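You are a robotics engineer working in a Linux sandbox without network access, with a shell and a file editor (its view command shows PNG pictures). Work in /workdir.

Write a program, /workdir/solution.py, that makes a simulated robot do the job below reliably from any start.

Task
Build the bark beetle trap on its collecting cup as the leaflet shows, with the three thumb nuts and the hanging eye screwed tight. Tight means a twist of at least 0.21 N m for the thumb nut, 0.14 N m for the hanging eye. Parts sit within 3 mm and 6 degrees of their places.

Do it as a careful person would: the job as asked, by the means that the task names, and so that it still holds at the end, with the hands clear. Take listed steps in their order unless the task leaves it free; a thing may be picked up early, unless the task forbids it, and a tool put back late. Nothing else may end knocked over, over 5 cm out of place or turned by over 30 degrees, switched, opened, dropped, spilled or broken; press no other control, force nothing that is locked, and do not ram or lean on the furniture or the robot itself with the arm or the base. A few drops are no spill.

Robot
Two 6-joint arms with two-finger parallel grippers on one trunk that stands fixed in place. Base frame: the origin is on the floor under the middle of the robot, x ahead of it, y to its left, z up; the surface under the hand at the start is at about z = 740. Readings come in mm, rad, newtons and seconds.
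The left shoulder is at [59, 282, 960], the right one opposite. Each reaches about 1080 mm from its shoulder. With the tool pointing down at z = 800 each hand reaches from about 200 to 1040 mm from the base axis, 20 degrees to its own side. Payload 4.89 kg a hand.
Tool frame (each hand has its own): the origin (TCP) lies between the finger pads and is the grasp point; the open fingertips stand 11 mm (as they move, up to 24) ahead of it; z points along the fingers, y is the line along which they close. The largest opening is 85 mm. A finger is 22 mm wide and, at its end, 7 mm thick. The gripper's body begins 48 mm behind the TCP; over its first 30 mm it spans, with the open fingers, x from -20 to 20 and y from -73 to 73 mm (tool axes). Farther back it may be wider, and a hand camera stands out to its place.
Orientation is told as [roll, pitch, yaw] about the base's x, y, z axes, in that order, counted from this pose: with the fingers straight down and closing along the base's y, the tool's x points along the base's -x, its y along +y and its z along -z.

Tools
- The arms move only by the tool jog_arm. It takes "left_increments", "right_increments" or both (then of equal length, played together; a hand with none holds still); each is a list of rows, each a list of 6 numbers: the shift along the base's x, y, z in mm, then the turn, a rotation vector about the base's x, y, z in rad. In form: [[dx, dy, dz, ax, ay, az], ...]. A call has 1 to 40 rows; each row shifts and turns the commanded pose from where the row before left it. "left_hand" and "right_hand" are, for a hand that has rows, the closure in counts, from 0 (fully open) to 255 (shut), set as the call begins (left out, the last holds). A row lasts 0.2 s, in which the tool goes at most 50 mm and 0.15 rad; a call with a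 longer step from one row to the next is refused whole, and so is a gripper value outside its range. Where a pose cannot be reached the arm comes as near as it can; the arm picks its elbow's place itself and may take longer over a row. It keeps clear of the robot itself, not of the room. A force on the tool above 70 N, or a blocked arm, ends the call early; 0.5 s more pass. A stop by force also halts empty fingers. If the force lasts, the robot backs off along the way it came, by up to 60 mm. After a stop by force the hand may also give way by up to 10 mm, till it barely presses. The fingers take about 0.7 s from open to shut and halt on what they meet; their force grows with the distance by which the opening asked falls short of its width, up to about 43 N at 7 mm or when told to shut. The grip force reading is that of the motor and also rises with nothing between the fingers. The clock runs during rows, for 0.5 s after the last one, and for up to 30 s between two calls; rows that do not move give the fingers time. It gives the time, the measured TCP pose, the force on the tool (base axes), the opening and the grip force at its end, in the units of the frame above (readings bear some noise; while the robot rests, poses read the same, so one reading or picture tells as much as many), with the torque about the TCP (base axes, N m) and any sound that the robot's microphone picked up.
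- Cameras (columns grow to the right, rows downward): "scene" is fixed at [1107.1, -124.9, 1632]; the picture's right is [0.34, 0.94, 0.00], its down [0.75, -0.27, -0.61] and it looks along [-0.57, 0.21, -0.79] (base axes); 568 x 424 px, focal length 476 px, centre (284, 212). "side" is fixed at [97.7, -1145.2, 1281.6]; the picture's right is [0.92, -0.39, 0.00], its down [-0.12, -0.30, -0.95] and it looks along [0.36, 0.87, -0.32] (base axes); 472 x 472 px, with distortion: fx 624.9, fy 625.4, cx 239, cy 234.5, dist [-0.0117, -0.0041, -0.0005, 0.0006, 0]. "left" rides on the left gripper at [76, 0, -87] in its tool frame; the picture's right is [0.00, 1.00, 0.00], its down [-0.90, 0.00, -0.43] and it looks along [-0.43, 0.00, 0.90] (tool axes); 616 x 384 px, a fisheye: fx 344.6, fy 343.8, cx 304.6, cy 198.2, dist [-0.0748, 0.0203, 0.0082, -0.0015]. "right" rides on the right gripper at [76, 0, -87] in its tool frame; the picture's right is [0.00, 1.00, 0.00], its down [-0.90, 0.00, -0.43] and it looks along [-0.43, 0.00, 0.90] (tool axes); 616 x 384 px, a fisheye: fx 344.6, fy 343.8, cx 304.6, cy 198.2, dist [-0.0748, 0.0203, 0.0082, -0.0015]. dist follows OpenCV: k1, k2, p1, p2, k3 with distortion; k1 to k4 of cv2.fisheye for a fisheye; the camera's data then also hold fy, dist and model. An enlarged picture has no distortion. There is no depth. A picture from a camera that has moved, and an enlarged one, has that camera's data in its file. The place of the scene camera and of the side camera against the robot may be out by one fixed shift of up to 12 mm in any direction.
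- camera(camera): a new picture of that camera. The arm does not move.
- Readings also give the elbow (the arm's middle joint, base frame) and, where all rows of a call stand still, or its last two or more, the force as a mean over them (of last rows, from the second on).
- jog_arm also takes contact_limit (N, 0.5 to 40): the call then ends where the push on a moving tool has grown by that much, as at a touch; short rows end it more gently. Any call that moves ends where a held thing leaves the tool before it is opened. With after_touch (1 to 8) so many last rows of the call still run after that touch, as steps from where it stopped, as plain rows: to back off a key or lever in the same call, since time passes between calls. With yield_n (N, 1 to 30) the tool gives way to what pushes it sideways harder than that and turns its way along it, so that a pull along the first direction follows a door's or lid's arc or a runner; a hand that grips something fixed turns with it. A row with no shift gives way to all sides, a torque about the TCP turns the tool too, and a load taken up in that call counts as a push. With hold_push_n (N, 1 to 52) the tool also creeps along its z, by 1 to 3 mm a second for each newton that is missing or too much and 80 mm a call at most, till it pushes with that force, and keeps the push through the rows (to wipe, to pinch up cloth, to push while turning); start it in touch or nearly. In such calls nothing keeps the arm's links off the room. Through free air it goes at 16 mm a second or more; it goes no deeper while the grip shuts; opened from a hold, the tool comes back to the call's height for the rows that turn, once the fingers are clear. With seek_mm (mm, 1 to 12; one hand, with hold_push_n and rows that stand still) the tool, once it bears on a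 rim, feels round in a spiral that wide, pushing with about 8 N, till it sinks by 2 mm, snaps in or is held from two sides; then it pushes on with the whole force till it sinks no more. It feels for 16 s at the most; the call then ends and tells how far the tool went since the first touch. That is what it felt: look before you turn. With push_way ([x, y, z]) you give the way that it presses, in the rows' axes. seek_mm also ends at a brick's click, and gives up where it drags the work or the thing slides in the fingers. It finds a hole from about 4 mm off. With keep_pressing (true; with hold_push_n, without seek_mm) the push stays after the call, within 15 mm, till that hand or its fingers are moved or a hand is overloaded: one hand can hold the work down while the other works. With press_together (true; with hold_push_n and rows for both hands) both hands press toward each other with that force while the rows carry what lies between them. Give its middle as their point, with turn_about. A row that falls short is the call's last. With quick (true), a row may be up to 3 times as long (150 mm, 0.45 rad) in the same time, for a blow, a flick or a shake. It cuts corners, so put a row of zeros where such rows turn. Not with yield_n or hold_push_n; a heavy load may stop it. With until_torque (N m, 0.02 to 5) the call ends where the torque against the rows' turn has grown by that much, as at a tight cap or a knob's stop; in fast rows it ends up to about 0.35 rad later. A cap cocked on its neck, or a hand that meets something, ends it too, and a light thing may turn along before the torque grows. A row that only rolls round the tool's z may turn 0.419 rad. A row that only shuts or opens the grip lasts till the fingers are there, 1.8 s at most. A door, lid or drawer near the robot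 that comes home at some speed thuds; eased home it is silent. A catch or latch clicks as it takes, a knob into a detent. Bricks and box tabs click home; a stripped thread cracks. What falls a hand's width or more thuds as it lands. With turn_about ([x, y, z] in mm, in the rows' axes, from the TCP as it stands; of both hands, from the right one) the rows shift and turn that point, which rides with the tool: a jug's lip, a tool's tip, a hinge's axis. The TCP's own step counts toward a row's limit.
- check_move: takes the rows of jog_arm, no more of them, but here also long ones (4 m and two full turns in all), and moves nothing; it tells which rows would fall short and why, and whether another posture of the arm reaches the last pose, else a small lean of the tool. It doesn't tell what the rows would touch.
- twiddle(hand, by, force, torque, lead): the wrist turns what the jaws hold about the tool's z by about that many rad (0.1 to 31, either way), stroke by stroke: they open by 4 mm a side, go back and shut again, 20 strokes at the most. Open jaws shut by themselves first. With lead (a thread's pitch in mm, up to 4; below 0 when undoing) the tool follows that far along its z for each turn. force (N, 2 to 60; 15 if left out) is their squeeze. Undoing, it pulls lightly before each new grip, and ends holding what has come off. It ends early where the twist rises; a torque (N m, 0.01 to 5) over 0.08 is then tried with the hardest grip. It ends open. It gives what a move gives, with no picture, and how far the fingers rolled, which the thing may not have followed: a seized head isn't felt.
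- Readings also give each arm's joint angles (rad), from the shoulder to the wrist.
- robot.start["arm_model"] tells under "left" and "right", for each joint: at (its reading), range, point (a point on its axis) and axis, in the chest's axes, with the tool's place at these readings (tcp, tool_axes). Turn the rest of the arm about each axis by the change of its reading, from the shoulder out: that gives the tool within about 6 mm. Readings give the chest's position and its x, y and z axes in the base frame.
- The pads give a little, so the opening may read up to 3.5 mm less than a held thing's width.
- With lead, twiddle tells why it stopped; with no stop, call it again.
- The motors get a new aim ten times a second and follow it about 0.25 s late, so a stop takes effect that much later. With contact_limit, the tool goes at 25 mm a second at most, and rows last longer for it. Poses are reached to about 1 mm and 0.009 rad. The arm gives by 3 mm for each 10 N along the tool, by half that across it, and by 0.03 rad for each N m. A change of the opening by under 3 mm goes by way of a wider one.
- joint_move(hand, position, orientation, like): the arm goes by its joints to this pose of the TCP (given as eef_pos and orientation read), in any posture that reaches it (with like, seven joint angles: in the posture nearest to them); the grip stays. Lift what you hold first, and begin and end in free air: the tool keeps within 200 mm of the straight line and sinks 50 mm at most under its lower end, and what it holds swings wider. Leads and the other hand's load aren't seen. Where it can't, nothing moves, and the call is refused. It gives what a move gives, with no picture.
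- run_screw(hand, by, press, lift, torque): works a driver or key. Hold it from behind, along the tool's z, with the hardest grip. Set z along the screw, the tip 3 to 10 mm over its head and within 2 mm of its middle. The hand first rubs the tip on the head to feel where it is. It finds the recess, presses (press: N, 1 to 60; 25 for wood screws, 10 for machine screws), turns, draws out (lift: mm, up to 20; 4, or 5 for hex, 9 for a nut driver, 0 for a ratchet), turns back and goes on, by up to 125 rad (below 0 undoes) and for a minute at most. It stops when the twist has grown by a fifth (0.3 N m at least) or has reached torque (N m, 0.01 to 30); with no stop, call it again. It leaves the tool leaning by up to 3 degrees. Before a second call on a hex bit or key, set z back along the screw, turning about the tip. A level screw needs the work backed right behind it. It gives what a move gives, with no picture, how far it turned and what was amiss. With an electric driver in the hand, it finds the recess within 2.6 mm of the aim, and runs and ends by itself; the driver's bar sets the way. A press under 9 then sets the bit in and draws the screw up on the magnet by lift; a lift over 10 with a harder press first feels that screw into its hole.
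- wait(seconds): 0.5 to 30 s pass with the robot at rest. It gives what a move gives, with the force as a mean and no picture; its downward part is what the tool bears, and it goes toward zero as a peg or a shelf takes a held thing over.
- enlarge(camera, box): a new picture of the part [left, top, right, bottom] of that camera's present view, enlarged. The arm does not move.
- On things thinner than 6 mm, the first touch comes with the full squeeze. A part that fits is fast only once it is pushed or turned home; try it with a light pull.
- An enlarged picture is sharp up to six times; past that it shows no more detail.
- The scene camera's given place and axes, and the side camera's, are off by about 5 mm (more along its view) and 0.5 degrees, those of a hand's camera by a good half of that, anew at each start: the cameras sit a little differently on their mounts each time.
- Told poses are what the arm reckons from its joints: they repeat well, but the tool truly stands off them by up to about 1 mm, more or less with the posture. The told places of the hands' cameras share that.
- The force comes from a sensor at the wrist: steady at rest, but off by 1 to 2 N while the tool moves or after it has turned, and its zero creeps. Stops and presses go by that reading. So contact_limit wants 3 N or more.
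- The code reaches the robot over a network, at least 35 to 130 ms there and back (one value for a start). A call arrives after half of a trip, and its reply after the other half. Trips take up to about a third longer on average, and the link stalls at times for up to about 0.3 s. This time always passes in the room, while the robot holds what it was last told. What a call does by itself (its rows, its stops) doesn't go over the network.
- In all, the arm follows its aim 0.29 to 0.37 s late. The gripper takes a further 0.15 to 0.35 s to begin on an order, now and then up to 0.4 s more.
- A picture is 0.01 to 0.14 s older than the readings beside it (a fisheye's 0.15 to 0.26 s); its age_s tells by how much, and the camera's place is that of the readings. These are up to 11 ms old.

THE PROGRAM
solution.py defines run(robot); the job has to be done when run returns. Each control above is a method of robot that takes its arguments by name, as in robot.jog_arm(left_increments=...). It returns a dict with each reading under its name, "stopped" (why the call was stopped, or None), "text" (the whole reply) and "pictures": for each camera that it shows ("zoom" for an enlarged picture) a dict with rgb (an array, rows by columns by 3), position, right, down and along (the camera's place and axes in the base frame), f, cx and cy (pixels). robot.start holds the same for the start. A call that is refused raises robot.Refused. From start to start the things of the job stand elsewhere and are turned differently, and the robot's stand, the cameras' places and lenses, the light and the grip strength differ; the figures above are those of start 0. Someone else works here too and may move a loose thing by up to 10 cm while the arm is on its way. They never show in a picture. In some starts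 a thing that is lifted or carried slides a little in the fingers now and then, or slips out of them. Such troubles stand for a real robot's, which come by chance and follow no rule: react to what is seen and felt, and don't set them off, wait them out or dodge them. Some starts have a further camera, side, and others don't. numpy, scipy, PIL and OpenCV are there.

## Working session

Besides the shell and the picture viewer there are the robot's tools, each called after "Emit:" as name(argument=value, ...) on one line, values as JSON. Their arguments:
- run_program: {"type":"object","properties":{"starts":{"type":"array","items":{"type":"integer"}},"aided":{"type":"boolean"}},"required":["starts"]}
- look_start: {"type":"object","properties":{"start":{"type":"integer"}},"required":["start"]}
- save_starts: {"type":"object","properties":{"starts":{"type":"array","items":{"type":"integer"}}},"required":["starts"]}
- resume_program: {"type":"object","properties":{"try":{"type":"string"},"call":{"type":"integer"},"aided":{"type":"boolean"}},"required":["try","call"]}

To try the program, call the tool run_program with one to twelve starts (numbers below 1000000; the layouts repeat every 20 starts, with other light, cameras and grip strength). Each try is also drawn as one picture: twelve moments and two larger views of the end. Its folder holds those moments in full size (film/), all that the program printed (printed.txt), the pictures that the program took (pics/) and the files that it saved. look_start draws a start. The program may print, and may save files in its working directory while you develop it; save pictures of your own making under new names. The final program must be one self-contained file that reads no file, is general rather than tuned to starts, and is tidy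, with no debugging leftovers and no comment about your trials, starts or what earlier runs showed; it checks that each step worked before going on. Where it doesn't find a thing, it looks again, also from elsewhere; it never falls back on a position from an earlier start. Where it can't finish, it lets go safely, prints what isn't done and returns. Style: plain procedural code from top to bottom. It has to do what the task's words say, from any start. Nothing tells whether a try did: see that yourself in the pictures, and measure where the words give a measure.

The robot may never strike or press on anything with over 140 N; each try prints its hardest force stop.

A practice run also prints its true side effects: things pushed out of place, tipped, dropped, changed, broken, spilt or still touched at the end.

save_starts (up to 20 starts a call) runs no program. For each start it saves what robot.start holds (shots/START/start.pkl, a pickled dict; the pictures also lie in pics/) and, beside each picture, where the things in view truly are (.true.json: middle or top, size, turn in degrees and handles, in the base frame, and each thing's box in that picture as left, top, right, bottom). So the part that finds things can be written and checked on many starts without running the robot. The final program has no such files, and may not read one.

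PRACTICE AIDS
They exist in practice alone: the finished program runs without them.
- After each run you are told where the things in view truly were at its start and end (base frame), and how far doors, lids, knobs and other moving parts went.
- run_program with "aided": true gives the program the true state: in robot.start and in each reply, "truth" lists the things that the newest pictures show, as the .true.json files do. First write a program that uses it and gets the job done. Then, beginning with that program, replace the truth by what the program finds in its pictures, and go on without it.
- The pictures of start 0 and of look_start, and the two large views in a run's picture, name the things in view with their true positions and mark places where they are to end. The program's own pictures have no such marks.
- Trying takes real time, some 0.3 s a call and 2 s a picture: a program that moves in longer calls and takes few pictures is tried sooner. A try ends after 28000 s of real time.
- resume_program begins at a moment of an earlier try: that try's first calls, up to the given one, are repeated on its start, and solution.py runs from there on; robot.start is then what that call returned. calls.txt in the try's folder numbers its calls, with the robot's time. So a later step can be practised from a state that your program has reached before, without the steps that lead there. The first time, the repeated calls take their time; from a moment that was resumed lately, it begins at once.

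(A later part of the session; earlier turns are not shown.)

```bash
cd /workdir && cat src/d_survey.py src/e_arm.py
```

```text
# ---------------------------------------------------------------- finding the parts on the table

MAP_CORNER = np.array([250.0, -580.0])
MAP_CELL = 1.25
MAP_SIZE = (680, 1024)
COUNT = {"cup": 1, "roof": 1, "funnel": 3, "sieve": 1, "holder": 1, "short": 6, "long": 3, "vial": 1,
         "nut": 3, "eye": 1}
LARGE = ("cup", "roof", "funnel", "sieve", "holder")
ROLLING = ("short", "long", "vial")
SMALL = ROLLING + ("nut", "eye")
SYMMETRY = {"cup": THIRD, "roof": THIRD, "funnel": THIRD, "holder": THIRD, "eye": np.pi}
LOW = 7
EDGE_LEVEL = {"cup": 56, "roof": LOW, "funnel": 56, "sieve": LOW, "holder": LOW, "short": 42, "long": 56,
              "vial": 42, "nut": 20, "eye": 20}
# The least and the greatest red, green and blue of a part, as shares of its strongest colour.
TINT = {"short": ((0.78, 0.77, 0.58), (1, 1, 1)), "long": ((0.97, 0.36, 0), (1, 0.61, 0.42)),
        "vial": ((0.97, 0, 0), (1, 0.92, 0.6)), "nut": ((0.85, 0.62, 0), (1, 1, 0.75)),
        "eye": ((0.78, 0.8, 0.76), (1, 1, 1)), "funnel": ((0, 0, 0), (1, 1, 1)),
        "cup": ((0.7, 0.6, 0.35), (1, 1, 1)), "sieve": ((0.7, 0.75, 0.65), (1, 1, 1)),
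        "roof": ((0, 0.97, 0), (0.9, 1, 0.95)), "holder": ((0, 0, 0), (1, 1, 1))}
# The rank of brightness at which a part's colour is taken: low where glare may bleach it.
TINT_RANK = {"short": 0.15, "long": 0.15, "nut": 0.2, "eye": 0.7}


def map_points(cells, z):
    cells = np.asarray(cells, float).reshape(-1, 2)
    return np.c_[MAP_CORNER + MAP_CELL * cells, np.full(len(cells), z)]


def map_cells(points):
    cells = np.rint((np.asarray(points)[..., :2] - MAP_CORNER) / MAP_CELL).astype(int)
    return tuple(np.clip(cells, 0, np.array(MAP_SIZE) - 1).T)


def top_view(views, z):
    """The views merged on the level z, steep and sharp ones counting most: colours and edge directions."""
    coarse = (MAP_SIZE[0] // 8, MAP_SIZE[1] // 8)
    points = map_points(np.indices(coarse).transpose(1, 2, 0) * 8 + 3.5, z)
    total = np.full((*MAP_SIZE, 6), 1e-6, np.float32)
    for view in views:
        steep = in_sight(view, points) * unit(camera_of(view)[:3, 3] - points)[:, 2] ** 10
        steep = cv2.erode(steep.reshape(coarse).astype(np.float32), np.ones((3, 3)))
        steep = np.maximum(steep - 0.03, 0) * (view.lens["f"] / 350) ** 2
        left, top, width, height = cv2.boundingRect(np.uint8(steep > 0))
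        if width:
            part, size = np.s_[top:top + height, left:left + width], (8 * width, 8 * height)
            spots = cv2.resize(project(view, points).reshape(*coarse, 2).astype(np.float32)[part], size)
            flat = cv2.remap(view.rgb, spots, None, cv2.INTER_LINEAR, borderMode=cv2.BORDER_REPLICATE)
            layers = np.dstack([flat, direction_field(flat), np.ones(size[::-1], np.float32)])
            total[8 * top:8 * (top + height), 8 * left:8 * (left + width)] += (
                layers * cv2.resize(steep[part], size)[..., None])
    total /= total[..., 5:] + 1e-3
    return SimpleNamespace(colour=np.int16(total[..., :3]), field=total[..., 3:5].copy(),
                           warmth=np.log((total[..., 0] + 3) / (total[..., 2] + 3)))


def resting_poses(kind, fallen, xy, floor, angle_step):
    """The poses that a part can have, standing or fallen, with its middle over xy."""
    if kind in (*LARGE, "nut") or not fallen:
        return spins(pose((*xy, floor)), angle_step, SYMMETRY.get(kind, angle_step))
    poses = []
    for lean in (np.pi / 2, 1.78)[:1 + (kind == "eye")]:
        rest = pose(turn=(0, lean, 0)) @ yawed(np.pi / 2 * (kind == "eye")) @ up(-HEIGHT[kind] / 2)
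        lowest = min(apply(rest, (0, 0, z))[2] - radius * np.sin(lean)
                     for _, _, radius, *ends in SHAPES[kind].drums for z in ends)
        headings = spins(pose((*xy, floor - lowest)), angle_step, np.pi * (1 if kind in ROLLING else 2))
        poses += [heading @ rest for heading in headings]
    return poses


def floor_at(point):
    return TABLE + TRAY_FLOOR * job.trays[map_cells(point)]


def rough_pose(view, kind, fallen, xy, reach):
    """The resting pose within reach of xy that suits the picture best."""
    guesses = resting_poses(kind, fallen, xy, floor_at(xy), 0.035 if kind in LARGE else 0.12)
    frame = search(view, SHAPES[kind], guesses, reach)[1]
    if fallen and kind == "vial":
        cap = shape(drums=[(0, 0, 10.0, 29.0, 39.0)])
        return min(frame, end_for_end(kind, frame), key=lambda option: tint_of(view, cap, option, 0.5)[1])
    return frame


def collar_scores(view, trials, grain):
    """How well the picture shows a funnel's collar, for each trial shift and turn of its mouth."""
    angles = np.linspace(0, 2 * np.pi, 36, endpoint=False)
    turns = Rotation.from_rotvec(-trials[:, 3:]).as_matrix()
    outward = np.c_[np.cos(angles), np.sin(angles), 0 * angles] @ turns
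    shrink = max(1, int(round(grain * pixels_per_mm(view, trials[0, :3]))))
    scores = np.zeros(len(trials))
    for depth in (0.0, 17.0):
        points = trials[:, None, :3] + 55.0 * outward - depth * turns[:, None, 2]
        seen = (depth == 0) | (((camera_of(view)[:3, 3] - points) * outward).sum(2) > 0)
        spots = project(view, points.reshape(-1, 3)).reshape(len(trials), -1, 2)
        x, y = unit(np.roll(spots, 1, 1) - np.roll(spots, -1, 1)).transpose(2, 0, 1)
        expected = np.dstack([y * y - x * x, -2 * x * y])
        expected -= expected.mean(1, keepdims=True)  # So that straight edges count for nothing.
        field = cv2.remap(shrunk_field(view, shrink), np.float32((spots + 0.5) / shrink - 0.5), None, cv2.INTER_LINEAR)
        scores += (seen * ((field * expected).sum(2) - 0.2)).mean(1)
    return scores


def tumbled_funnel(views, xy):
    """The pose of a funnel that leans any way near xy: many trial poses are narrowed down on ever finer pictures."""
    random = np.random.default_rng(0)
    trials = (*xy, TABLE + 62, 0, 0, 0) + random.uniform(-1, 1, (12000, 6)) * (40, 40, 18, 1.0, 1.0, 0)
    for grain in (6.0, 5.0, 4.0, 3.0, 2.4, 1.8, 1.4, 1.0, 0.7):
        trials[:, 2] = np.maximum(trials[:, 2], TABLE + 50)
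        best = trials[np.argsort(-sum(collar_scores(view, trials, grain) for view in views))[:100]]
        scatter = grain * random.normal(size=(2000, 6)) * (0.5, 0.5, 1.2, 0.02, 0.02, 0)
        trials = np.vstack([best, np.repeat(best, 20, axis=0) + scatter])
    guesses = spins(pose(best[0, :3], best[0, 3:]) @ up(-HEIGHT["funnel"]), 0.04, THIRD)
    return max(guesses, key=lambda guess: sum(search(view, SHAPES["funnel"], [guess], 2.0, 1.0)[0] for view in views))


def likely_spots(top, kind, fallen, level):
    """Where the top view looks like the part at that level, the likeliest spot first."""
    if kind == "funnel" and fallen:
        brightness = cv2.blur(np.log(np.float32(top.colour.max(2)) + 20), (9, 9))
        response = cv2.GaussianBlur(cv2.morphologyEx(brightness, cv2.MORPH_BLACKHAT, np.ones((101, 101))), (0, 0), 16)
    elif kind == "eye" and not fallen:
        # It has no steady outline in merged views, but its colour lies between wood and tray.
        neutral = sum(cv2.blur(top.warmth * ground, (301, 301)) / (cv2.blur(np.float32(ground), (301, 301)) + 0.01)
                      for ground in (job.wood, job.trays)) / 2
        grey = cv2.morphologyEx(-np.maximum(np.abs(top.warmth - neutral), 0.1), cv2.MORPH_OPEN, np.ones((7, 7)))
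        response = 2 * cv2.GaussianBlur(cv2.morphologyEx(grey, cv2.MORPH_TOPHAT, np.ones((31, 31))), (0, 0), 5.2)
        response *= cv2.blur(np.float32(job.wood | job.trays), (55, 55)) > 0.5
    else:
        response = np.zeros(MAP_SIZE, np.float32)
        angle_step = 0.06 if kind == "holder" else np.pi / 14 if fallen else np.pi
        for frame in resting_poses(kind, fallen, (0, 0), 0, angle_step):
            points, directions = outline(SHAPES[kind], apply(inverse(frame), (0, 0, 2000)), 1.0)
            points, directions = apply(frame, points), directions @ frame[:3, :3].T
            keep = (np.abs(points[:, 2] - level) < 10) & (np.abs(directions[:, 2]) < 0.9)
            normals = unit(np.c_[directions[keep, 0], -directions[keep, 1]])
            response = np.maximum(response, edge_response(top.field, points[keep, 1::-1] / MAP_CELL, normals))
    peaks = np.argwhere((response == cv2.dilate(response, np.ones((15, 15)))) & (response > 0.15))
    return map_points(peaks[np.argsort(-response[tuple(peaks.T)])], 0)[:, :2]


def tint_of(view, form, frame, rank):
    """The colour inside the form's outline at this rank of brightness, as shares of its strongest channel."""
    mask = np.zeros(view.rgb.shape[:2], np.uint8)
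    spots = edges_in_view(view, form, frame, 2.0)[1]
    if len(spots) < 3:
        return np.ones(3)
    cv2.fillConvexPoly(mask, cv2.convexHull(np.int32(np.rint(0.85 * spots + 0.15 * spots.mean(0)))), 1)
    colours = view.rgb[mask > 0].astype(float)
    band = np.argsort(colours.sum(1))[int((rank - 0.1) * len(colours)):int((rank + 0.1) * len(colours)) + 1]
    colour = np.median(colours[band], axis=0) + 1.0
    return colour / colour.max()


def tint_agreement(kind, tint):
    return float(np.exp(-np.sum((tint - np.clip(tint, *TINT[kind])) ** 2) / 0.1 ** 2))


def times_in_vain(part):
    """How often such a part has been sought at this place in vain."""
    return sum(other.kind == part.kind and np.linalg.norm(middle_of(other) - middle_of(part)) < 20
               for other in job.not_there)


def behind_the_trap(view, point):
    point, eye = apply(inverse(job.cup.frame), [point, camera_of(view)[:3, 3]])
    solids = at_rods(10.0, 0.0, ROD_TOP)
    for part in covers():
        z = part.seat[2, 3]
        solids.append((0, 0, 90.0, z, z + 15) if part.kind == "roof" else (0, 0, 62.0, 0, z + HEIGHT["funnel"]))
    return hidden_by(shape(solids=solids), point[None], eye)[0]


def judge(views, kind, fallen, xy):
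    """Scores a part at a spot by its whole outline and its colour in the best views."""
    middle = np.array([*xy, TABLE + HEIGHT[kind] / 2])
    around = middle + min(RADIUS[kind] + 8, 55) * np.array([(1, 0, 0), (-1, 0, 0), (0, 1, 0), (0, -1, 0)])

    def weight(view):
        return unit(camera_of(view)[:3, 3] - middle)[2] ** 5 * view.lens["f"] ** 1.5

    views = [view for view in sorted(views, key=weight, reverse=True)[:14]
             if in_sight(view, around).all() and not (kind in SMALL and behind_the_trap(view, middle))]
    part = SimpleNamespace(kind=kind, frame=pose(middle), score=0.0)
    if not views:
        return part
    if kind == "funnel" and fallen:
        part.frame = tumbled_funnel(views[:4], xy)
    else:
        part.frame = rough_pose(views[0], kind, fallen, xy, 10.0)
    weights, scores, tints = [], [], []
    for view in views[:3]:
        if max(scores, default=1) > 0.3:
            score, frame = search(view, SHAPES[kind], [part.frame], 4.0 if kind in SMALL else 6.0)
            weights.append(weight(view))
            scores.append(score)
            tints.append(tint_of(view, SHAPES[kind], frame, TINT_RANK.get(kind, 0.5)))
    doubts = times_in_vain(part) + fallen + int((lies(part) or kind == "eye") and job.rims[map_cells(middle_of(part))])
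    tint = np.average(tints, axis=0, weights=weights)
    part.score = np.average(scores, weights=weights) * tint_agreement(kind, tint) * 0.8 ** doubts
    return part


def largest_patches(mask, least_area):
    mask = cv2.morphologyEx(np.uint8(mask), cv2.MORPH_OPEN, np.ones((5, 5)))
    contours = cv2.findContours(mask, cv2.RETR_EXTERNAL, cv2.CHAIN_APPROX_SIMPLE)[0]
    return [contour for contour in contours if cv2.contourArea(contour) * MAP_CELL ** 2 > least_area]


def filled(polygon):
    return cv2.fillPoly(np.zeros(MAP_SIZE, np.uint8), [np.int32(polygon)], 1) > 0


def grown(mask, distance):
    return cv2.distanceTransform(np.uint8(~mask), cv2.DIST_L2, 5) * MAP_CELL <= distance


def find_trays(colour):
    blue = (colour[..., 2] - colour[..., 0]) * (colour[..., 2] > 1.15 * colour[..., 0]) * (colour[..., 2] > 0.97 * colour[..., 1])
    trays = np.zeros(MAP_SIZE, bool)
    for patch in map(filled, largest_patches(blue > 15, 15000)):
        pieces = largest_patches(patch & (blue > 0.5 * np.percentile(blue[patch], 95)), 1500)
        if pieces:
            trays |= filled(cv2.boxPoints(cv2.minAreaRect(np.vstack(pieces))))
    return trays


def find_leaflet(clutter):
    """The pose of the leaflet's lower edge: a long line with the bare table before it and print behind it."""
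    printed = (~job.wood & ~job.trays) * np.minimum(8 * cv2.blur(clutter, (25, 25)), 1)
    wood, printed = (cv2.resize(np.float32(layer), None, fx=0.25, fy=0.25, interpolation=cv2.INTER_AREA)
                     for layer in (job.wood, printed))
    x, y = (np.indices((91, 91)) - 45) * 4 * MAP_CELL
    best = (0.3, None)
    for angle in np.arange(-0.8, 0.8, 0.025):
        ahead, aside = x * np.cos(angle) + y * np.sin(angle), y * np.cos(angle) - x * np.sin(angle)
        before, behind = (np.float32((abs(aside) < 205) & (abs(ahead - at) < abs(at))) for at in (-8, 15))
        response = cv2.filter2D(wood, -1, before / before.sum()) * cv2.filter2D(printed, -1, behind / behind.sum())
        if response.max() > best[0]:
            cell = np.array(np.unravel_index(response.argmax(), response.shape)) * 4 + 1.5
            best = (response.max(), pose(map_points(cell, TABLE)[0], (0, 0, angle)))
    return best[1]


def map_table(views):
    """Maps the table, its bare spots, the trays and the leaflet."""
    top = top_view(views, TABLE + LOW)
    clutter = np.linalg.norm(top.field, axis=2)
    warmth = top.warmth * (np.abs(top.colour[..., 0] - 1.45 * top.colour[..., 1]) < 0.37 * top.colour[..., 1])
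    job.wood = warmth > 0.55 * np.percentile(warmth, 92)
    job.trays = find_trays(top.colour)
    job.rims = grown(job.trays, 6) & grown(~job.trays, 6)
    patches = largest_patches(job.wood | grown(job.trays, 6), 50000)
    if not patches:
        raise Setback("the table cannot be made out")
    job.table = filled(cv2.convexHull(np.vstack(patches)))
    job.bare = ~grown(~(job.table & (job.wood | job.trays)) | job.rims | (clutter > 0.3), 18)
    job.leaflet = find_leaflet(clutter)
    job.fixtures = map_points(np.argwhere(job.trays & grown(~job.trays, MAP_CELL))[::3], TABLE + 12)
    if job.leaflet is not None:
        sheet = [(0.45 * z, y, z) for z in range(10, 280, 15) for y in range(-225, 226, 15)]
        job.fixtures = np.vstack([job.fixtures, apply(job.leaflet, sheet)])


def taken(xy, kind=None):
    """Whether the spot is off the table, or belongs to the leaflet or to a known part. A funnel may lie on low parts."""
    if job.leaflet is not None:
        ahead, aside, _ = apply(inverse(job.leaflet), (*xy, TABLE))
        if ahead > 0 and abs(aside) < 215 + ahead / 2:
            return True
    for part in job.parts + job.fitted:
        if np.abs(part.frame[:2, 3] - xy).max() < 90 and (kind != "funnel" or part.kind in ("cup", "funnel")):
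            core = {"cup": 60, "funnel": 45, "holder": 20, "roof": 84, "sieve": 44}.get(part.kind, RADIUS[part.kind] + 7)
            discs = [(0, 0, share * HEIGHT[part.kind], core) for share in (0.2, 0.5, 0.8)]
            if SYMMETRY.get(part.kind) == THIRD:
                discs += [(share * x, share * y, 0, 14) for x, y in ROD_XY for share in (0.4, 0.6, 0.8, 1)]
            discs = np.array(discs)
            if (np.linalg.norm(apply(part.frame, discs[:, :3])[:, :2] - xy, axis=1) < discs[:, 3]).any():
                return True
    return not job.table[map_cells(xy)]


def missing(kinds):
    return [kind for kind in kinds if sum(part.kind == kind for part in job.parts + job.fitted) < COUNT[kind]]


def recognise(views, kinds, enough=0.3):
    """Adds the missing parts of these kinds that the views show to the known ones."""
    tops = {level: top_view(views, TABLE + level) for level in {LOW} | {EDGE_LEVEL[kind] for kind in missing(kinds)}}
    for group in (LARGE[:1], LARGE[1:], SMALL[:-1], SMALL[-1:]):
        candidates = []
        for kind in missing(kind for kind in group if kind in kinds):
            may_have_fallen = kind in ROLLING or kind in job.last_seen and kind in ("funnel", "eye")
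            for fallen in (False, True)[:1 + may_have_fallen]:
                level = LOW if fallen else EDGE_LEVEL[kind]
                spots = [xy for xy in likely_spots(tops[level], kind, fallen, level)[:200] if not taken(xy, kind)]
                spare = 4 if fallen and kind in LARGE else 20
                candidates += [judge(views, kind, fallen, xy) for xy in spots[:COUNT[kind] + spare]]
        for part in sorted(candidates, key=lambda part: -part.score):
            if part.score > enough and missing([part.kind]) and not taken(middle_of(part)[:2], part.kind):
                job.parts.append(part)
                job.cup = part if part.kind == "cup" else job.cup


# ---------------------------------------------------------------- the arms' reach and room

DOWN = np.diag([-1.0, 1.0, -1.0, 1.0])
TRAVEL_Z = TABLE + 345.0
UPPER_ARM, FOREARM = 425.0, 392.0


def tool_pose(position, yaw=0.0, pitch=0.0):
    return pose(position, (0, 0, yaw)) @ pose(turn=(0, pitch, 0)) @ DOWN


def arm_posture(hand, tool):
    """The links (start, end, radius) and the wrist's roll for a tool pose, and whether the arm reaches it."""
    axis = tool[:3, 2]
    wrist = tool[:3, 3] - 242.0 * axis
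    span = wrist - job.base[hand]
    heading = np.arctan2(span[1], span[0]) + SIDE[hand] * np.arcsin(min(1.0, 134.0 / np.hypot(*span[:2])))
    ahead = np.array([np.cos(heading), np.sin(heading), 0.0])
    left = np.array([-ahead[1], ahead[0], 0.0])
    forward = unit(np.cross(axis, left))
    knuckle = wrist - 100.0 * forward
    forearm_end = knuckle + SIDE[hand] * 127.0 * left
    out, rise = (forearm_end - job.base[hand]) @ ahead, forearm_end[2] - job.base[hand][2]
    stretch = np.hypot(out, rise)
    cosine = (stretch ** 2 + FOREARM ** 2 - UPPER_ARM ** 2) / (2 * stretch * FOREARM)
    slope = np.arctan2(rise, out) - np.arccos(np.clip(cosine, -1, 1))
    elbow = forearm_end - FOREARM * (np.cos(slope) * ahead + (0, 0, np.sin(slope)))
    roll = np.arctan2(tool[:3, 1] @ forward, -tool[:3, 0] @ forward)
    links = [(wrist + 10 * forward, knuckle - 10 * forward, 44.0), (knuckle, forearm_end + SIDE[hand] * 20 * left, 46.0),
             (forearm_end + 22 * unit(forearm_end - elbow), elbow, 52.0)]
    crowds = np.hypot(*(wrist - job.base[OTHER[hand]])[:2]) < 330
    return SimpleNamespace(links=links, roll=roll, reaches=170 < out and stretch < 806 and abs(roll) < 2.9 and not crowds)


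def reachable(hand, tool):
    """Whether the arm reaches the pose, coming straight down from its travel height."""
    return all(arm_posture(hand, frame).reaches for frame in (tool, at_height(tool, max(TRAVEL_Z, tool[2, 3]))))


def within_reach(hand, tool):
    """The pose, shifted towards the shoulder as far as is needed to reach it."""
    inward = unit(job.base[hand][:2] - tool[:2, 3])
    poses = (pose((*distance * inward, 0)) @ tool for distance in range(0, 400, 10))
    return next((frame for frame in poses if reachable(hand, frame)), tool)


def nearer_hand(point):
    return "left" if point[1] > 0 else "right"


def clearance(hand, tool, opening, points):
    """The least distance from the hand and the arm to the points and, but for the fingertips, to the table."""
    half, tip = opening / 2, fingertip(opening)
    boxes = [((-11, half, tip - 38), (11, half + 7, tip)), ((-8, half, tip - 38), (8, half + 13, tip - 6)),
             ((-18, half, -48), (18, half + 32, tip - 38)), ((-18, half, -48), (18, min(half + 48, 73), tip - 55)),
             ((-20, 0, -95), (20, min(64 + half / 3, 73), -47)), ((65, 0, -115), (99, 15, -77)),
             ((0, 0, -123), (70, 6, -95)), ((-56, 0, -120), (0, 15, -77))]
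    links = arm_posture(hand, tool).links
    corners = [(x, y, high[2]) for low, high in boxes[2:] for x in (low[0], high[0]) for y in (-high[1], high[1])]
    arm_bottom = min(min(start[2], end[2]) - radius for start, end, radius in links)
    local = apply(inverse(tool), points)
    local[:, 1] = np.abs(local[:, 1])
    local = local[np.abs(local[:, :2]).max(1) < 130]
    gaps = [np.linalg.norm(local - np.clip(local, low, high), axis=1) for low, high in boxes]
    gaps.append(np.hypot(np.maximum(np.hypot(local[:, 0], local[:, 1]) - 41, 0), np.maximum(local[:, 2] + 94, 0)))
    tall = points[points[:, 2] > arm_bottom - 15]
    for start, end, radius in links:
        share = np.clip((tall - start) @ (end - start) / ((end - start) ** 2).sum(), 0, 1)
        gaps.append(np.linalg.norm(tall - start - np.outer(share, end - start), axis=1) - radius)
    gaps.append(np.r_[apply(tool, corners)[:, 2], arm_bottom - 20] - TABLE - 12)
    return float(np.concatenate(gaps).min())


def skin(drums, spacing=7.0):
    """Points on the walls of drums (x, y, r, bottom, top)."""
    points = []
    for x, y, radius, bottom, top in drums:
        angles = np.linspace(0, 2 * np.pi, max(6, int(2 * np.pi * radius / spacing)), endpoint=False)
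        for z in np.arange(top, bottom - 0.1, -1.5 * spacing):
            points.append(np.c_[x + radius * np.cos(angles), y + radius * np.sin(angles), z + 0 * angles])
    return np.vstack(points)


SKINS = {kind: skin([(0, 0, RADIUS[kind], 0, HEIGHT[kind])], 5.0) for kind in ROLLING + ("nut", "eye")}
SKINS.update(
    cup=skin(SHAPES["cup"].solids + at_rods(3.0, ROD_TOP, ROD_TOP) + [(0, 0, 46.3, 20, 60)]),
    funnel=skin([(0, 0, 55, 42, 56)] + at_rods(10.5, 56, 56)),
    holder=skin([(0, 0, 14.6, 0, 22)] + at_rods(10.5, PLATE, PLATE)),
    roof=skin([(0, 0, 84, 3, 3), (0, 0, 12.8, 16, STUD_TOP)]),
    sieve=skin([(0, 0, 44, 4, 4), (0, 0, 7, 4, 24)]))
EAVES = skin([(0, 0, RADIUS["roof"] + 6, 50, ROD_TOP - 20)])


def obstacles(ignored=None):
    """Points on all that a hand could meet. As it comes straight down, the roof's edge reaches to the table."""
    eaves = [apply(job.cup.frame, EAVES) for part in job.fitted if part.kind == "roof"]
    skins = [apply(part.frame, SKINS[part.kind]) for part in job.parts + job.fitted if part is not ignored]
    return np.vstack([job.fixtures] + eaves + skins)


# ---------------------------------------------------------------- moving

REST = [0.0] * 6


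def tool_now(hand):
    turn = Rotation.from_euler("xyz", job.reading[hand + "_orientation"]).as_rotvec()
    return pose(job.reading[hand + "_eef_pos"], turn) @ DOWN


def wrist_roll(hand):
    return -SIDE[hand] * job.reading[hand + "_joint angles"][-1]


def twist_felt(hand):
    """The torque against a tightening roll, less what the sensor drifts as the wrist rolls."""
    return job.reading[hand + "_moment"][2] - np.polyval(job.drift[hand], wrist_roll(hand))


def drift_ahead(hand, angle):
    """How the torque reading will drift in a roll by this angle."""
    drift = np.polyval(job.drift[hand], wrist_roll(hand) + np.linspace(0, angle, 12))
    return drift - drift[0]


def closure(opening):
    return int(np.clip(round(255 * (1 - opening / 85.0)), 0, 255))


def rows_to(hand, target, stride):
    """Rows from the commanded pose to the target that roll the wrist the way its joint allows."""
    start = job.aim[hand]
    roll = arm_posture(hand, target).roll - arm_posture(hand, start).roll
    swing = step_between(start, target @ yawed(-roll))
    count = int(max(np.linalg.norm(swing[:3]) / stride, (np.linalg.norm(swing[3:]) + abs(roll)) / 0.145)) + 1
    shares = np.cumsum([0, 0.3, 0.7] + [1] * (count - 2) + [0.7, 0.3] if count > 2 else [0] + [1] * count) / count
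    poses = [stepped(start, share * swing) @ yawed(share * roll) for share in shares]
    return [step_between(a, b).tolist() for a, b in zip(poses, poses[1:])]


def play(hand, rows, opening=None, **options):
    """Plays rows and keeps track of the commanded pose; tells whether they ran to their end."""
    if opening is not None:
        options[hand + "_hand"] = closure(opening)
    for first in range(0, len(rows), 40):
        poses = [job.aim[hand]]
        for row in rows[first:first + 40]:
            poses += [stepped(poses[-1], share * np.array(row)) for share in np.linspace(0.1, 1, 10)]
        job.reading = job.robot.jog_arm(**{hand + "_increments": rows[first:first + 40]}, **options)
        now = tool_now(hand)
        misses = [np.linalg.norm((frame - now)[:3] * (70, 70, 70, 1)) for frame in poses]
        if job.reading["stopped"] or misses[-1] > 5:
            job.aim[hand] = poses[np.argmin(misses)] if min(misses) < 2 else now
            return False
        job.aim[hand] = poses[-1]
    return True


def move(hand, target, stride=45.0, **options):
    support = job.reading[hand + "_ft_force"][2]
    for _ in range(3):
        if play(hand, rows_to(hand, target, stride) + [REST], **options):
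            return
        if job.reading["stopped"] or job.reading[hand + "_ft_force"][2] > support + 10:
            break
    raise Setback(f"the {hand} arm did not get where it was sent ({job.reading['stopped'] or 'it fell short'})")


def feel_towards(hand, target, limit=6.0, stride=5.0):
    """Moves slowly and stops at a touch; tells whether the way was free."""
    return play(hand, rows_to(hand, target, stride) + [REST], contact_limit=limit)


def set_fingers(hand, opening):
    play(hand, [REST], opening=opening)


def rise(hand):
    """Lifts the hand and what it holds over everything on the table."""
    lift = TRAVEL_Z - job.aim[hand][2, 3]
    if job.held and job.held.hand == hand:
        lift = max(lift, TABLE + ROD_TOP + 20 - apply(job.aim[hand] @ job.held.hold, SKINS[job.held.kind])[:, 2].min())
    if lift > 2:
        move(hand, up(lift) @ job.aim[hand], 35.0)


def park(hand):
    rest = tool_pose((470, SIDE[hand] * 500, TRAVEL_Z + 15))
    if apart(job.aim[hand], rest) > 5:
        rise(hand)
        move(hand, rest)


def travel(hand, target, **options):
    """Goes to the target over everything on the table, with the other arm out of the way."""
    if SIDE[hand] * (target[1, 3] - job.aim[OTHER[hand]][1, 3]) < 450:
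        park(OTHER[hand])
    above = at_height(target, max(TRAVEL_Z, target[2, 3]))
    rise(hand)
    move(hand, above, **options)
    if target[2, 3] < above[2, 3] - 0.5:
        move(hand, target, 35.0)


def look(hand, points=None, margin=0.0):
    """A picture from the hand's camera; with points, an enlarged one that shows them."""
    tool, opening = tool_now(hand), job.reading[hand + "_opening"]
    if points is None:
        return make_view(job.robot.camera(camera=hand)["pictures"][hand], hand, tool, opening)
    lens = job.lens[hand]
    local = apply(inverse(tool @ job.mount[hand]), points)
    spots = np.vstack([pixels(lens, local + (shift, shift, 0)) for shift in (-margin, margin)])
    size = np.array(lens["rgb"].shape[1::-1])
    half = np.minimum(max(np.ptp(spots, axis=0).max() / 2, size[0] / 12), size / 2)
    middle = np.clip((spots.min(0) + spots.max(0)) / 2, half, size - half)
    box = [int(value) for value in (*(middle - half), *(middle + half))]
    return make_view(job.robot.enlarge(camera=hand, box=box)["pictures"]["zoom"], hand, tool, opening)


def begin(robot):
    start = robot.start
    job.robot, job.reading = robot, start
    job.aim = {hand: tool_now(hand) for hand in HANDS}
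    job.base = {hand: np.add(start["chest position"], start["arm_model"][hand]["point"][0]) for hand in HANDS}
    job.lens, job.mount = start["pictures"], {}
    for hand in HANDS:
        camera = np.eye(4)
        camera[:3] = np.column_stack([job.lens[hand][key] for key in ("right", "down", "along", "position")])
        job.mount[hand] = inverse(job.aim[hand]) @ camera
    job.parts, job.fitted, job.not_there, job.balked = [], [], [], []
    job.last_seen, job.drift = {}, {}
    job.cup = job.held = None
    job.surveys = 0


def look_down(hand):
    """A whole and an enlarged picture of the table under the hand."""
    return [look(hand), look(hand, apply(job.aim[hand], [(-10, 0, 300)]), 140)]


def survey_views():
    """Flies both hands over the table and looks down at each stop; each survey has other stops."""
    shift = ((0, 0), (-50, 50), (-20, -50), (-80, 0))[job.surveys % 4]
    job.surveys += 1
    views = []
    for hand in HANDS:
        rise(hand)
    stops = [(490, 0, 0.25), (650, 0, 0.22), (770, 0, -0.05), (770, 240, -0.05), (650, 240, 0.22), (490, 240, 0.25)]
    for x, y, pitch in stops:
        targets = {hand: tool_pose((x + shift[0], y + shift[1] - 105 + SIDE[hand] * 240, TRAVEL_Z), 0, pitch)
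                   for hand in HANDS}
        for hand in sorted(HANDS, key=lambda hand: SIDE[hand] * (job.aim[hand] - targets[hand])[1, 3]):
            move(hand, targets[hand], opening=85)
        for hand in HANDS:
            views += look_down(hand)
    return views


def views_round(spot):
    hand, views = nearer_hand(spot), []
    for ahead, aside in ((10, -40), (90, 40)):
        travel(hand, within_reach(hand, tool_pose((spot[0] + ahead, spot[1] + aside, TRAVEL_Z), 0, 0.2)), opening=85)
        views += look_down(hand)
    return views


def look_for(kinds):
    """Looks for missing parts: round the spot where one was last seen, then all over the table afresh."""
    views = []
    for kind in missing(kinds):
        if kind in job.last_seen:
            views += views_round(job.last_seen[kind])
            recognise(views, [kind], 0.41)
    if missing(kinds):
        views += survey_views()
        known, job.parts = job.parts, [part for part in job.parts if part is job.cup]
        recognise(views, COUNT, 0.41)
        for part in known:  # What the trap hides now may still be there.
            if missing([part.kind]) and not taken(middle_of(part)[:2], part.kind):
                job.parts.append(part)
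        recognise(views, kinds)
```

```bash
cd /workdir && cat src/f_plan.py src/h_screw.py
```

```text
# ---------------------------------------------------------------- choosing grips

# The width between the pads, and the height of the fingertips over the part's underside.
GRIP = {"sieve": (14.0, 8.0), "funnel": (4.0, 44.5), "short": (16.0, 24.0), "long": (16.0, 32.0),
        "holder": (29.3, 8.0), "vial": (20.0, 24.0), "roof": (25.6, 18.0), "nut": (28.0, 7.5),
        "eye": (9.0, 18.0), "cup": (5.5, 46.0)}
# Parts that are held off their axis: how far from it, and at which angles from a rod.
OFF_AXIS = {"funnel": (53.6, np.radians(range(40, 81, 4))), "cup": (52.0, np.radians(range(50, 71, 2)))}
# How far over its seat a part may be let go, where the hand has no room to follow it down.
SLIDE = {"short": 80, "sieve": 40, "funnel": 80}
FINGER_ROOM = 12.0
# Angles between the hand and a part's axis: for one that stands, one that is to be stood up and one that stays lying.
UPRIGHT_TILTS = (0.0, 0.15, -0.15, 0.3, -0.3, 0.45, -0.45, 0.6, -0.6)
RIGHTING_TILTS = (0.8, -0.8, 1.0, -1.0, 0.65, -0.65)
CROSS_TILTS = (1.57, -1.57, 1.35, -1.35, 1.8, -1.8, 1.1, -1.1, 2.05, -2.05)


def width_in(kind, grip):
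    """How wide a part is between the pads in this grip."""
    if abs(grip[2, 1]) > 0.8:
        return HEIGHT[kind]
    return 2 * RADIUS[kind] if kind == "eye" and abs(grip[0, 1]) > 0.8 else GRIP[kind][0]


def grips(part, tilt):
    """The distinct poses of the tool in the part's frame, leaning by tilt about the line between the pads."""
    kind, height = part.kind, GRIP[part.kind][1]
    if kind in OFF_AXIS:
        radius, angles = OFF_AXIS[kind]
        spots = [yawed(angle) @ pose((radius, 0, 0), (0, 0, side * np.pi / 2)) for angle in angles for side in (-1, 1)]
    elif kind in ("holder", "roof"):
        spots = spins(np.eye(4), THIRD / 8, THIRD)
    else:
        spots = [yawed(np.pi / 2 * (kind == "eye" and lies(part)))]
    height += abs(tilt) * (-6 if kind in ("short", "long") else 3 if lies(part) else 5)
    tips = [spot @ pose((0, 0, height), (0, tilt, 0)) for spot in spots]
    if kind in ROLLING and tilt in CROSS_TILTS:
        by_the_ends = pose((0, 0, HEIGHT[kind] / 2), (np.pi / 2, 0, 0)) @ pose(turn=(0, tilt, 0))
        tips += [by_the_ends @ pose((aside, 0, 0)) for aside in (0, -5, 5)]
    depth = max(0.0, 6.5 - 11 * abs(np.cos(tilt)))
    return [tip @ DOWN @ up(depth - fingertip(width_in(kind, tip))) for tip in tips]


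def near_obstacles(frame, ignored=None):
    points = obstacles(ignored)
    if ignored is job.cup:
        points = np.vstack([points, apply(frame, SKINS["cup"][SKINS["cup"][:, 2] > HEIGHT["cup"]])])
    return points[np.linalg.norm(points[:, :2] - frame[:2, 3], axis=1) < 200 + 1.5 * (points[:, 2] - TABLE)]


def pose_cost(hand, tool, opening, points):
    """How awkward the pose is, for want of room and by the wrist's roll; infinite if it is impossible."""
    if tool[2, 2] > -0.5 or not reachable(hand, tool):
        return np.inf
    gap = clearance(hand, tool, opening, points)
    return np.inf if gap < 1.5 else 6 / min(gap, 15) + 0.05 * arm_posture(hand, tool).roll ** 2


def drawn_back(tool, distance):
    """The tool's pose, drawn up by the distance in the plane of its pads."""
    return pose(distance * unit((0, 0, 1) - tool[2, 1] * tool[:3, 1])) @ tool


def run_up(part):
    """How far before their grip the fingertips are still clear of the part."""
    return 32.0 if lies(part) else SKINS[part.kind][:, 2].max() - GRIP[part.kind][1] + 8


def hover_pose(part, tool):
    """Where the open hand looks at the part from, before it goes on to this pose."""
    return at_height(drawn_back(tool, 45), max(TABLE + 110, tool[2, 3] + max(45, 1.2 * run_up(part))))


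def best_pickup(hand, part, grip, points):
    """The cheapest pose of the tool that gives this grip on a resting part: its cost, itself and the part's pose."""
    width = width_in(part.kind, grip)
    frames = [(frame, 0.0) for frame in spins(part.frame, np.pi if lies(part) else SYMMETRY.get(part.kind, np.pi / 18))]
    if part.kind in ("short", "long") and lies(part):
        frames += [(end_for_end(part.kind, frame), 0.0) for frame, _ in frames]
    if part.kind == "eye" and stands(part):
        # A hand that leans sideways tips the eye with it as it shuts.
        frames += [(frame @ pose((0, 0, 29), (lean, 0, 0)) @ up(-29), 3.0) for frame, _ in frames for lean in (-0.2, 0.2)]
    options = []
    for frame, cost in frames:
        tips = apply(frame @ grip, [(x, y * (width / 2 + 13), fingertip(width)) for x in (-11, 11) for y in (-1, 1)])
        lift = max(0.0, floor_at(middle_of(part)) + 1.5 - tips[:, 2].min())
        tool = up(lift) @ frame @ grip
        turn = np.linalg.norm(step_between(job.aim[hand], tool)[3:]) * (apart(job.aim[hand], tool) < 30)
        repeats = sum((tool[:3, 1] @ other[:3, 1]) ** 2 for other in job.balked if apart(tool, other) < 25)
        cost += pose_cost(hand, tool, width + FINGER_ROOM, points) + 0.5 * turn + 0.3 * lift + 2 * repeats
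        options.append((cost, tool, frame))
    best = (np.inf, tool, frame)
    for cost, tool, frame in sorted(options, key=lambda option: option[0]):
        if cost < best[0]:
            cost += max(0.0, pose_cost(hand, hover_pose(part, tool), 85, points) - 0.85)
            best = min(best, (cost, tool, frame), key=lambda option: option[0])
    return best


def best_delivery(hand, part, target, grip, points):
    """The cheapest of the part's equal poses at the target, with its cost and the height that it is let go at."""
    kind, best = part.kind, (np.inf, target, 0.0)
    opening = width_in(kind, grip) + FINGER_ROOM
    step = np.pi if lean_of(target) > 1.2 else THIRD if SYMMETRY.get(kind) == THIRD else np.pi / 12
    for height in range(0, SLIDE.get(kind, 1) if apart(target, job.cup.frame) < 80 else 1, 4):
        if 0.02 * height + 0.4 < best[0]:
            for frame in spins(target, step):
                cost = pose_cost(hand, up(height) @ frame @ grip, opening, points) + 0.02 * height
                best = min(best, (cost, frame, height), key=lambda option: option[0])
    return best


def plan_transfer(part, target, tilts=UPRIGHT_TILTS):
    """The best hand and grip to take the part from where it is to the target; the cost is infinite if there is none."""
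    here, there = near_obstacles(part.frame, part), near_obstacles(target, part)
    best = SimpleNamespace(cost=np.inf)
    if lies(part):
        tilts = CROSS_TILTS if lean_of(target) > 1.2 else RIGHTING_TILTS
    for rank, tilt in enumerate(tilts):
        for hand in HANDS:
            for grip in grips(part, tilt):
                cost = 0.6 * ((rank + 1) // 2) + 0.4 * (SIDE[hand] * (part.frame - job.cup.frame)[1, 3] < 0)
                cost += best_pickup(hand, part, grip, here)[0]
                if cost + 0.4 < best.cost:
                    cost += best_delivery(hand, part, target, grip, there)[0]
                    if cost < best.cost:
                        best = SimpleNamespace(cost=cost, part=part, hand=hand, grip=grip)
        if rank % 2 == 0 and best.cost < 3.5 + 0.3 * rank:
            break
    return best


def free_places(kind, onward):
    """Bare spots for a part to stand on, clear of the trap and of the other parts, the best first."""
    bulk = max(0.0, RADIUS[kind] - 18)
    spots = map_points(8 * np.argwhere(~grown(~job.bare, bulk)[::8, ::8]), TABLE)[:, :2]
    spots = spots[[not taken(xy) for xy in spots]]
    others = np.vstack([apply(other.frame, SKINS[other.kind]) for other in job.parts])
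    room = KDTree(np.vstack([others, job.fixtures[job.fixtures[:, 2] > TABLE + 20]])[:, :2]).query(spots)[0] - bulk
    from_trap = KDTree([job.cup.frame[:2, 3], onward[:2, 3]]).query(spots)[0] - bulk
    costs = 200 / np.clip(room, 1, 70) + from_trap / 300 + spots[:, 0] / 300
    places = []
    for index in np.argsort(costs):
        place = pose((*spots[index], floor_at(spots[index])))
        if room[index] > 30 and from_trap[index] > 160 and all(apart(place, other) > 40 for other in places):
            places.append(place)
    return places[:15]


def handy_cup_place():
    """The nearest place from which the hands can work upright over the rods, and the small parts in the way to it."""
    seats = [(0.0, 0.0)] + ROD_XY
    needs = {hand: np.zeros(4) for hand in HANDS}
    others = [part for part in job.parts if part is not job.cup]
    for part in others:
        hand = nearer_hand((part.frame - job.cup.frame)[:3, 3] - (0, 60, 0))
        needs[hand] += (0, 20, 20, 20) if part.kind in ("short", "long", "nut") else (60, 0, 0, 0)
    start, radii = apply(job.cup.frame, at_rods(0.0, places=seats)), np.array([52, 15, 15, 15])
    room = cv2.distanceTransform(np.uint8(job.table & ~job.trays), cv2.DIST_L2, 5) * MAP_CELL
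    best = (np.inf, job.cup.frame, [])
    for shift in sorted(((x, y, 0) for x in range(-180, 1, 10) for y in range(-100, 101, 10)), key=np.linalg.norm):
        cost = 35 * any(shift) + np.linalg.norm(shift)
        cost += sum(need * (not reachable(hand, tool_pose(seat + shift + (8, 0, 0))))
                    for hand in HANDS for need, seat in zip(needs[hand], start))
        if cost < best[0]:
            path = start + np.linspace(0, 1, 12)[:, None, None] * shift
            margins = (room[map_cells(path)].T - radii).min(1)
            in_the_way = []
            for part in others:
                gaps = np.linalg.norm((path - middle_of(part))[..., :2], axis=2) - radii - RADIUS[part.kind]
                if gaps.min() < min(10, gaps[0].min() - 1) or gaps[-1].min() < min(25, gaps[0].min() - 1):
                    in_the_way.append(part)
            cost += sum(np.inf if part.kind in LARGE else 50 for part in in_the_way)
            if cost < best[0] and margins.min() > min(6, margins[0] - 1.5):
                best = (cost, pose(shift) @ job.cup.frame, in_the_way)
    return best[1:]


# ---------------------------------------------------------------- screwing

# The turn after which the fingers fit the part again, and the opening with which they pass round it.
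PERIOD = {"nut": np.pi / 6, "eye": np.pi}
PASSING = {"nut": 42.0, "eye": 52.0}
# How far the hand bears down as it turns. On the eye this keeps the trap from spinning on the table.
BEARING = {"nut": 0.7, "eye": 1.8}
FAST_ROLL = 0.41


def roll(hand, angle, step, opening=None, sink=0.0, **options):
    """Sets the fingers, sinks and rolls the wrist; tells whether it got to the end."""
    count = int(abs(angle) / step) + 1
    rows = [REST] * (opening is not None) + [[0, 0, -sink, 0, 0, 0]] * (sink > 0)
    return play(hand, rows + [[0, 0, 0, *(job.aim[hand][:3, 2] * angle / count).tolist()]] * count, opening, **options)


def centre_on(part):
    """Measures the nut or the eye between the open fingers and centres the upright hand on it."""
    hand = part.hand
    part.frame[:3, :3] = levelled(job.aim[hand] @ DOWN)[:3, :3]
    view = look(hand, apply(part.frame, SKINS[part.kind]), 14)
    for shift in (1.5, 6.0):
        frame, agreeing = fit(view, CLOSE_SHAPES[part.kind], part.frame, (shift, shift, 2, 0.01, 0.01, 0.2))
        if agreeing > 0.5:
            part.frame[:3, 3] = frame[:3, 3]
            if not feel_towards(hand, aim_for(hand, part.frame @ grips(part, 0.0)[0])):
                raise Setback(f"the fingers met something beside the {NAME[part.kind]}")
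            return
    raise Setback(f"the {NAME[part.kind]} is not seen on its thread")


def stroke(part, near_seat):
    """Turns the part as far as the wrist goes; tells whether it has become snug on the way.
    Near the seat it goes in pieces, so that the sensor's drift cannot hide the rising twist."""
    hand, kind = part.hand, part.kind
    angle, zero = 2.9 - wrist_roll(hand), twist_felt(hand)
    pieces = 1 + near_seat * int(np.ptp(drift_ahead(hand, angle)) / 0.04)
    step = FAST_ROLL if kind == "nut" and not near_seat else 0.22
    for piece in range(pieces):
        grip = (None, 0.0) if piece else (GRIP[kind][0] - 3.5, BEARING[kind])
        limit = (0.1 if near_seat else 0.13) + drift_ahead(hand, angle / pieces).max()
        if not roll(hand, angle / pieces, step, *grip, until_torque=limit) or twist_felt(hand) > zero + 0.1:
            return True
    return False


def tighten(part):
    """Turns in small steps with the hardest grip; tells whether the twist has risen safely over the tight one."""
    hand, kind = part.hand, part.kind
    zero = twist_felt(hand)
    roll(hand, 0.02, 0.1, 0, BEARING[kind] * (1.5 if kind == "eye" else 0.5))
    twists = []
    while len(twists) < 4 or max(twists) > 0.06 and len(twists) < 20:
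        roll(hand, 0.045, 0.1)
        twists.append(twist_felt(hand) - zero)
        if sum(twist > 1.1 * TIGHT[kind] for twist in twists) > (1 if max(twists[-2:]) > 1.35 * TIGHT[kind] else 4):
            print(f"The {NAME[kind]} is tight at {max(twists):.2f} N m.")
            return True
    return False


def screw_down(part, seat):
    """Runs a nut or the eye down its thread, stroke by stroke, and tightens it."""
    kind, part.frame = part.kind, levelled(part.frame)
    ways = {hand: best_pickup(hand, part, grips(part, 0.0)[0], job.fixtures) for hand in HANDS}
    hand = part.hand = min(HANDS, key=lambda hand: min(ways[hand][0], 100) + 50 * (hand != part.hand))
    travel(hand, up(HEIGHT[kind] - GRIP[kind][1] + 4) @ ways[hand][1], opening=PASSING[kind])
    snug, heights = False, [np.inf] * 5
    for _ in range(24):
        roll(hand, -PERIOD[kind] * int((wrist_roll(hand) + 2.95) / PERIOD[kind]), FAST_ROLL, PASSING[kind])
        centre_on(part)
        heights.append((part.frame - job.cup.frame @ seat)[2, 3])
        near_seat = heights[-1] < 2.2
        if near_seat and (snug or heights[-1] > heights[-3] - 0.3):
            if tighten(part):
                part.seat = seat
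                set_fingers(hand, PASSING[kind])
                return rise(hand)
            snug, heights = False, [np.inf] * 5
        elif heights[-1] > heights[-5] - 0.5:
            break
        else:
            snug = stroke(part, near_seat)
    raise Setback(f"the {NAME[kind]} does not run down its thread")


# ---------------------------------------------------------------- the whole job

def leaflet_steps():
    """The parts in the leaflet's order, each with its seat in the cup's frame."""
    steps, level = [("sieve", up(7.5))], SLEEVE_TOP
    for kind in ("funnel", "short", "funnel", "short", "funnel", "holder", "long", "roof", "nut"):
        if kind in LARGE:
            steps.append((kind, up(level - LUG_BOTTOM * (kind == "funnel"))))
        else:
            steps += [(kind, pose((x, y, level))) for x, y in ROD_XY]
        if kind == "holder":
            steps.append(("vial", up(level + PLATE)))
        if kind == "nut":
            steps.append(("eye", up(level - PLATE + BOSS_TOP)))
        level += PLATE if kind in LARGE else HEIGHT[kind]
    return steps


def take_stock():
    """Maps the table, sets the hands' cameras right on the cup and finds the parts."""
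    views = survey_views()
    map_table(views)
    recognise(views, ["cup"])
    for hand in HANDS:
        persist(calibrate, hand)
    map_table(views)
    recognise(views, COUNT)


def install(kind, seat):
    part = fetch(kind, up(THREAD.get(kind, 0.0)) @ seat)
    if kind in THREAD:
        screw_down(part, seat)
    job.fitted.append(part)
    print(f"Fitted: {NAME[kind]}.")


def free_hands():
    """Puts down what is still held, lets go of what is gripped and lifts both hands clear."""
    part = job.held
    if part and part is not job.cup and job.reading[part.hand + "_opening"] > 1.0:
        places = [part.frame] * stands(part) + free_places(part.kind, job.cup.frame)
        set_down(next((place for place in places if delivery_of_held(place)[0] < np.inf), part.frame))
    elif part:
        release()
    for hand in HANDS:
        if job.reading[hand + "_grasp_force"] > 3:
            set_fingers(hand, job.reading[hand + "_opening"] + FINGER_ROOM)
        rise(hand)


def persist(action, *arguments):
    """Does the action; after a setback it frees the hands, looks at the trap afresh and begins again.
    It notes how an empty hand stood at a setback, so that it comes turned another way next time."""
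    for attempt in range(8):
        try:
            if attempt:
                free_hands()
            if attempt and action is install:
                find_trap(nearer_hand(job.cup.frame[:3, 3]))
            return action(*arguments)
        except (Setback, job.robot.Refused) as setback:
            print(f"Setback: {setback}.")
            job.balked += [tool for tool in job.aim.values() if tool[2, 3] < TRAVEL_Z - 5 and not job.held]
    raise GiveUp()


def withdraw():
    free_hands()
    for hand in HANDS:
        park(hand)


def run(robot):
    begin(robot)
    steps = leaflet_steps()
    try:
        persist(take_stock)
        for kind, seat in steps:
            persist(install, kind, seat)
        print("The trap is built.")
    except GiveUp:
        print("Not done: " + ", ".join(NAME[kind] for kind, _ in steps[len(job.fitted):]) + ".")
    try:
        persist(withdraw)
    except GiveUp:
        print("The hands could not be drawn back.")
```

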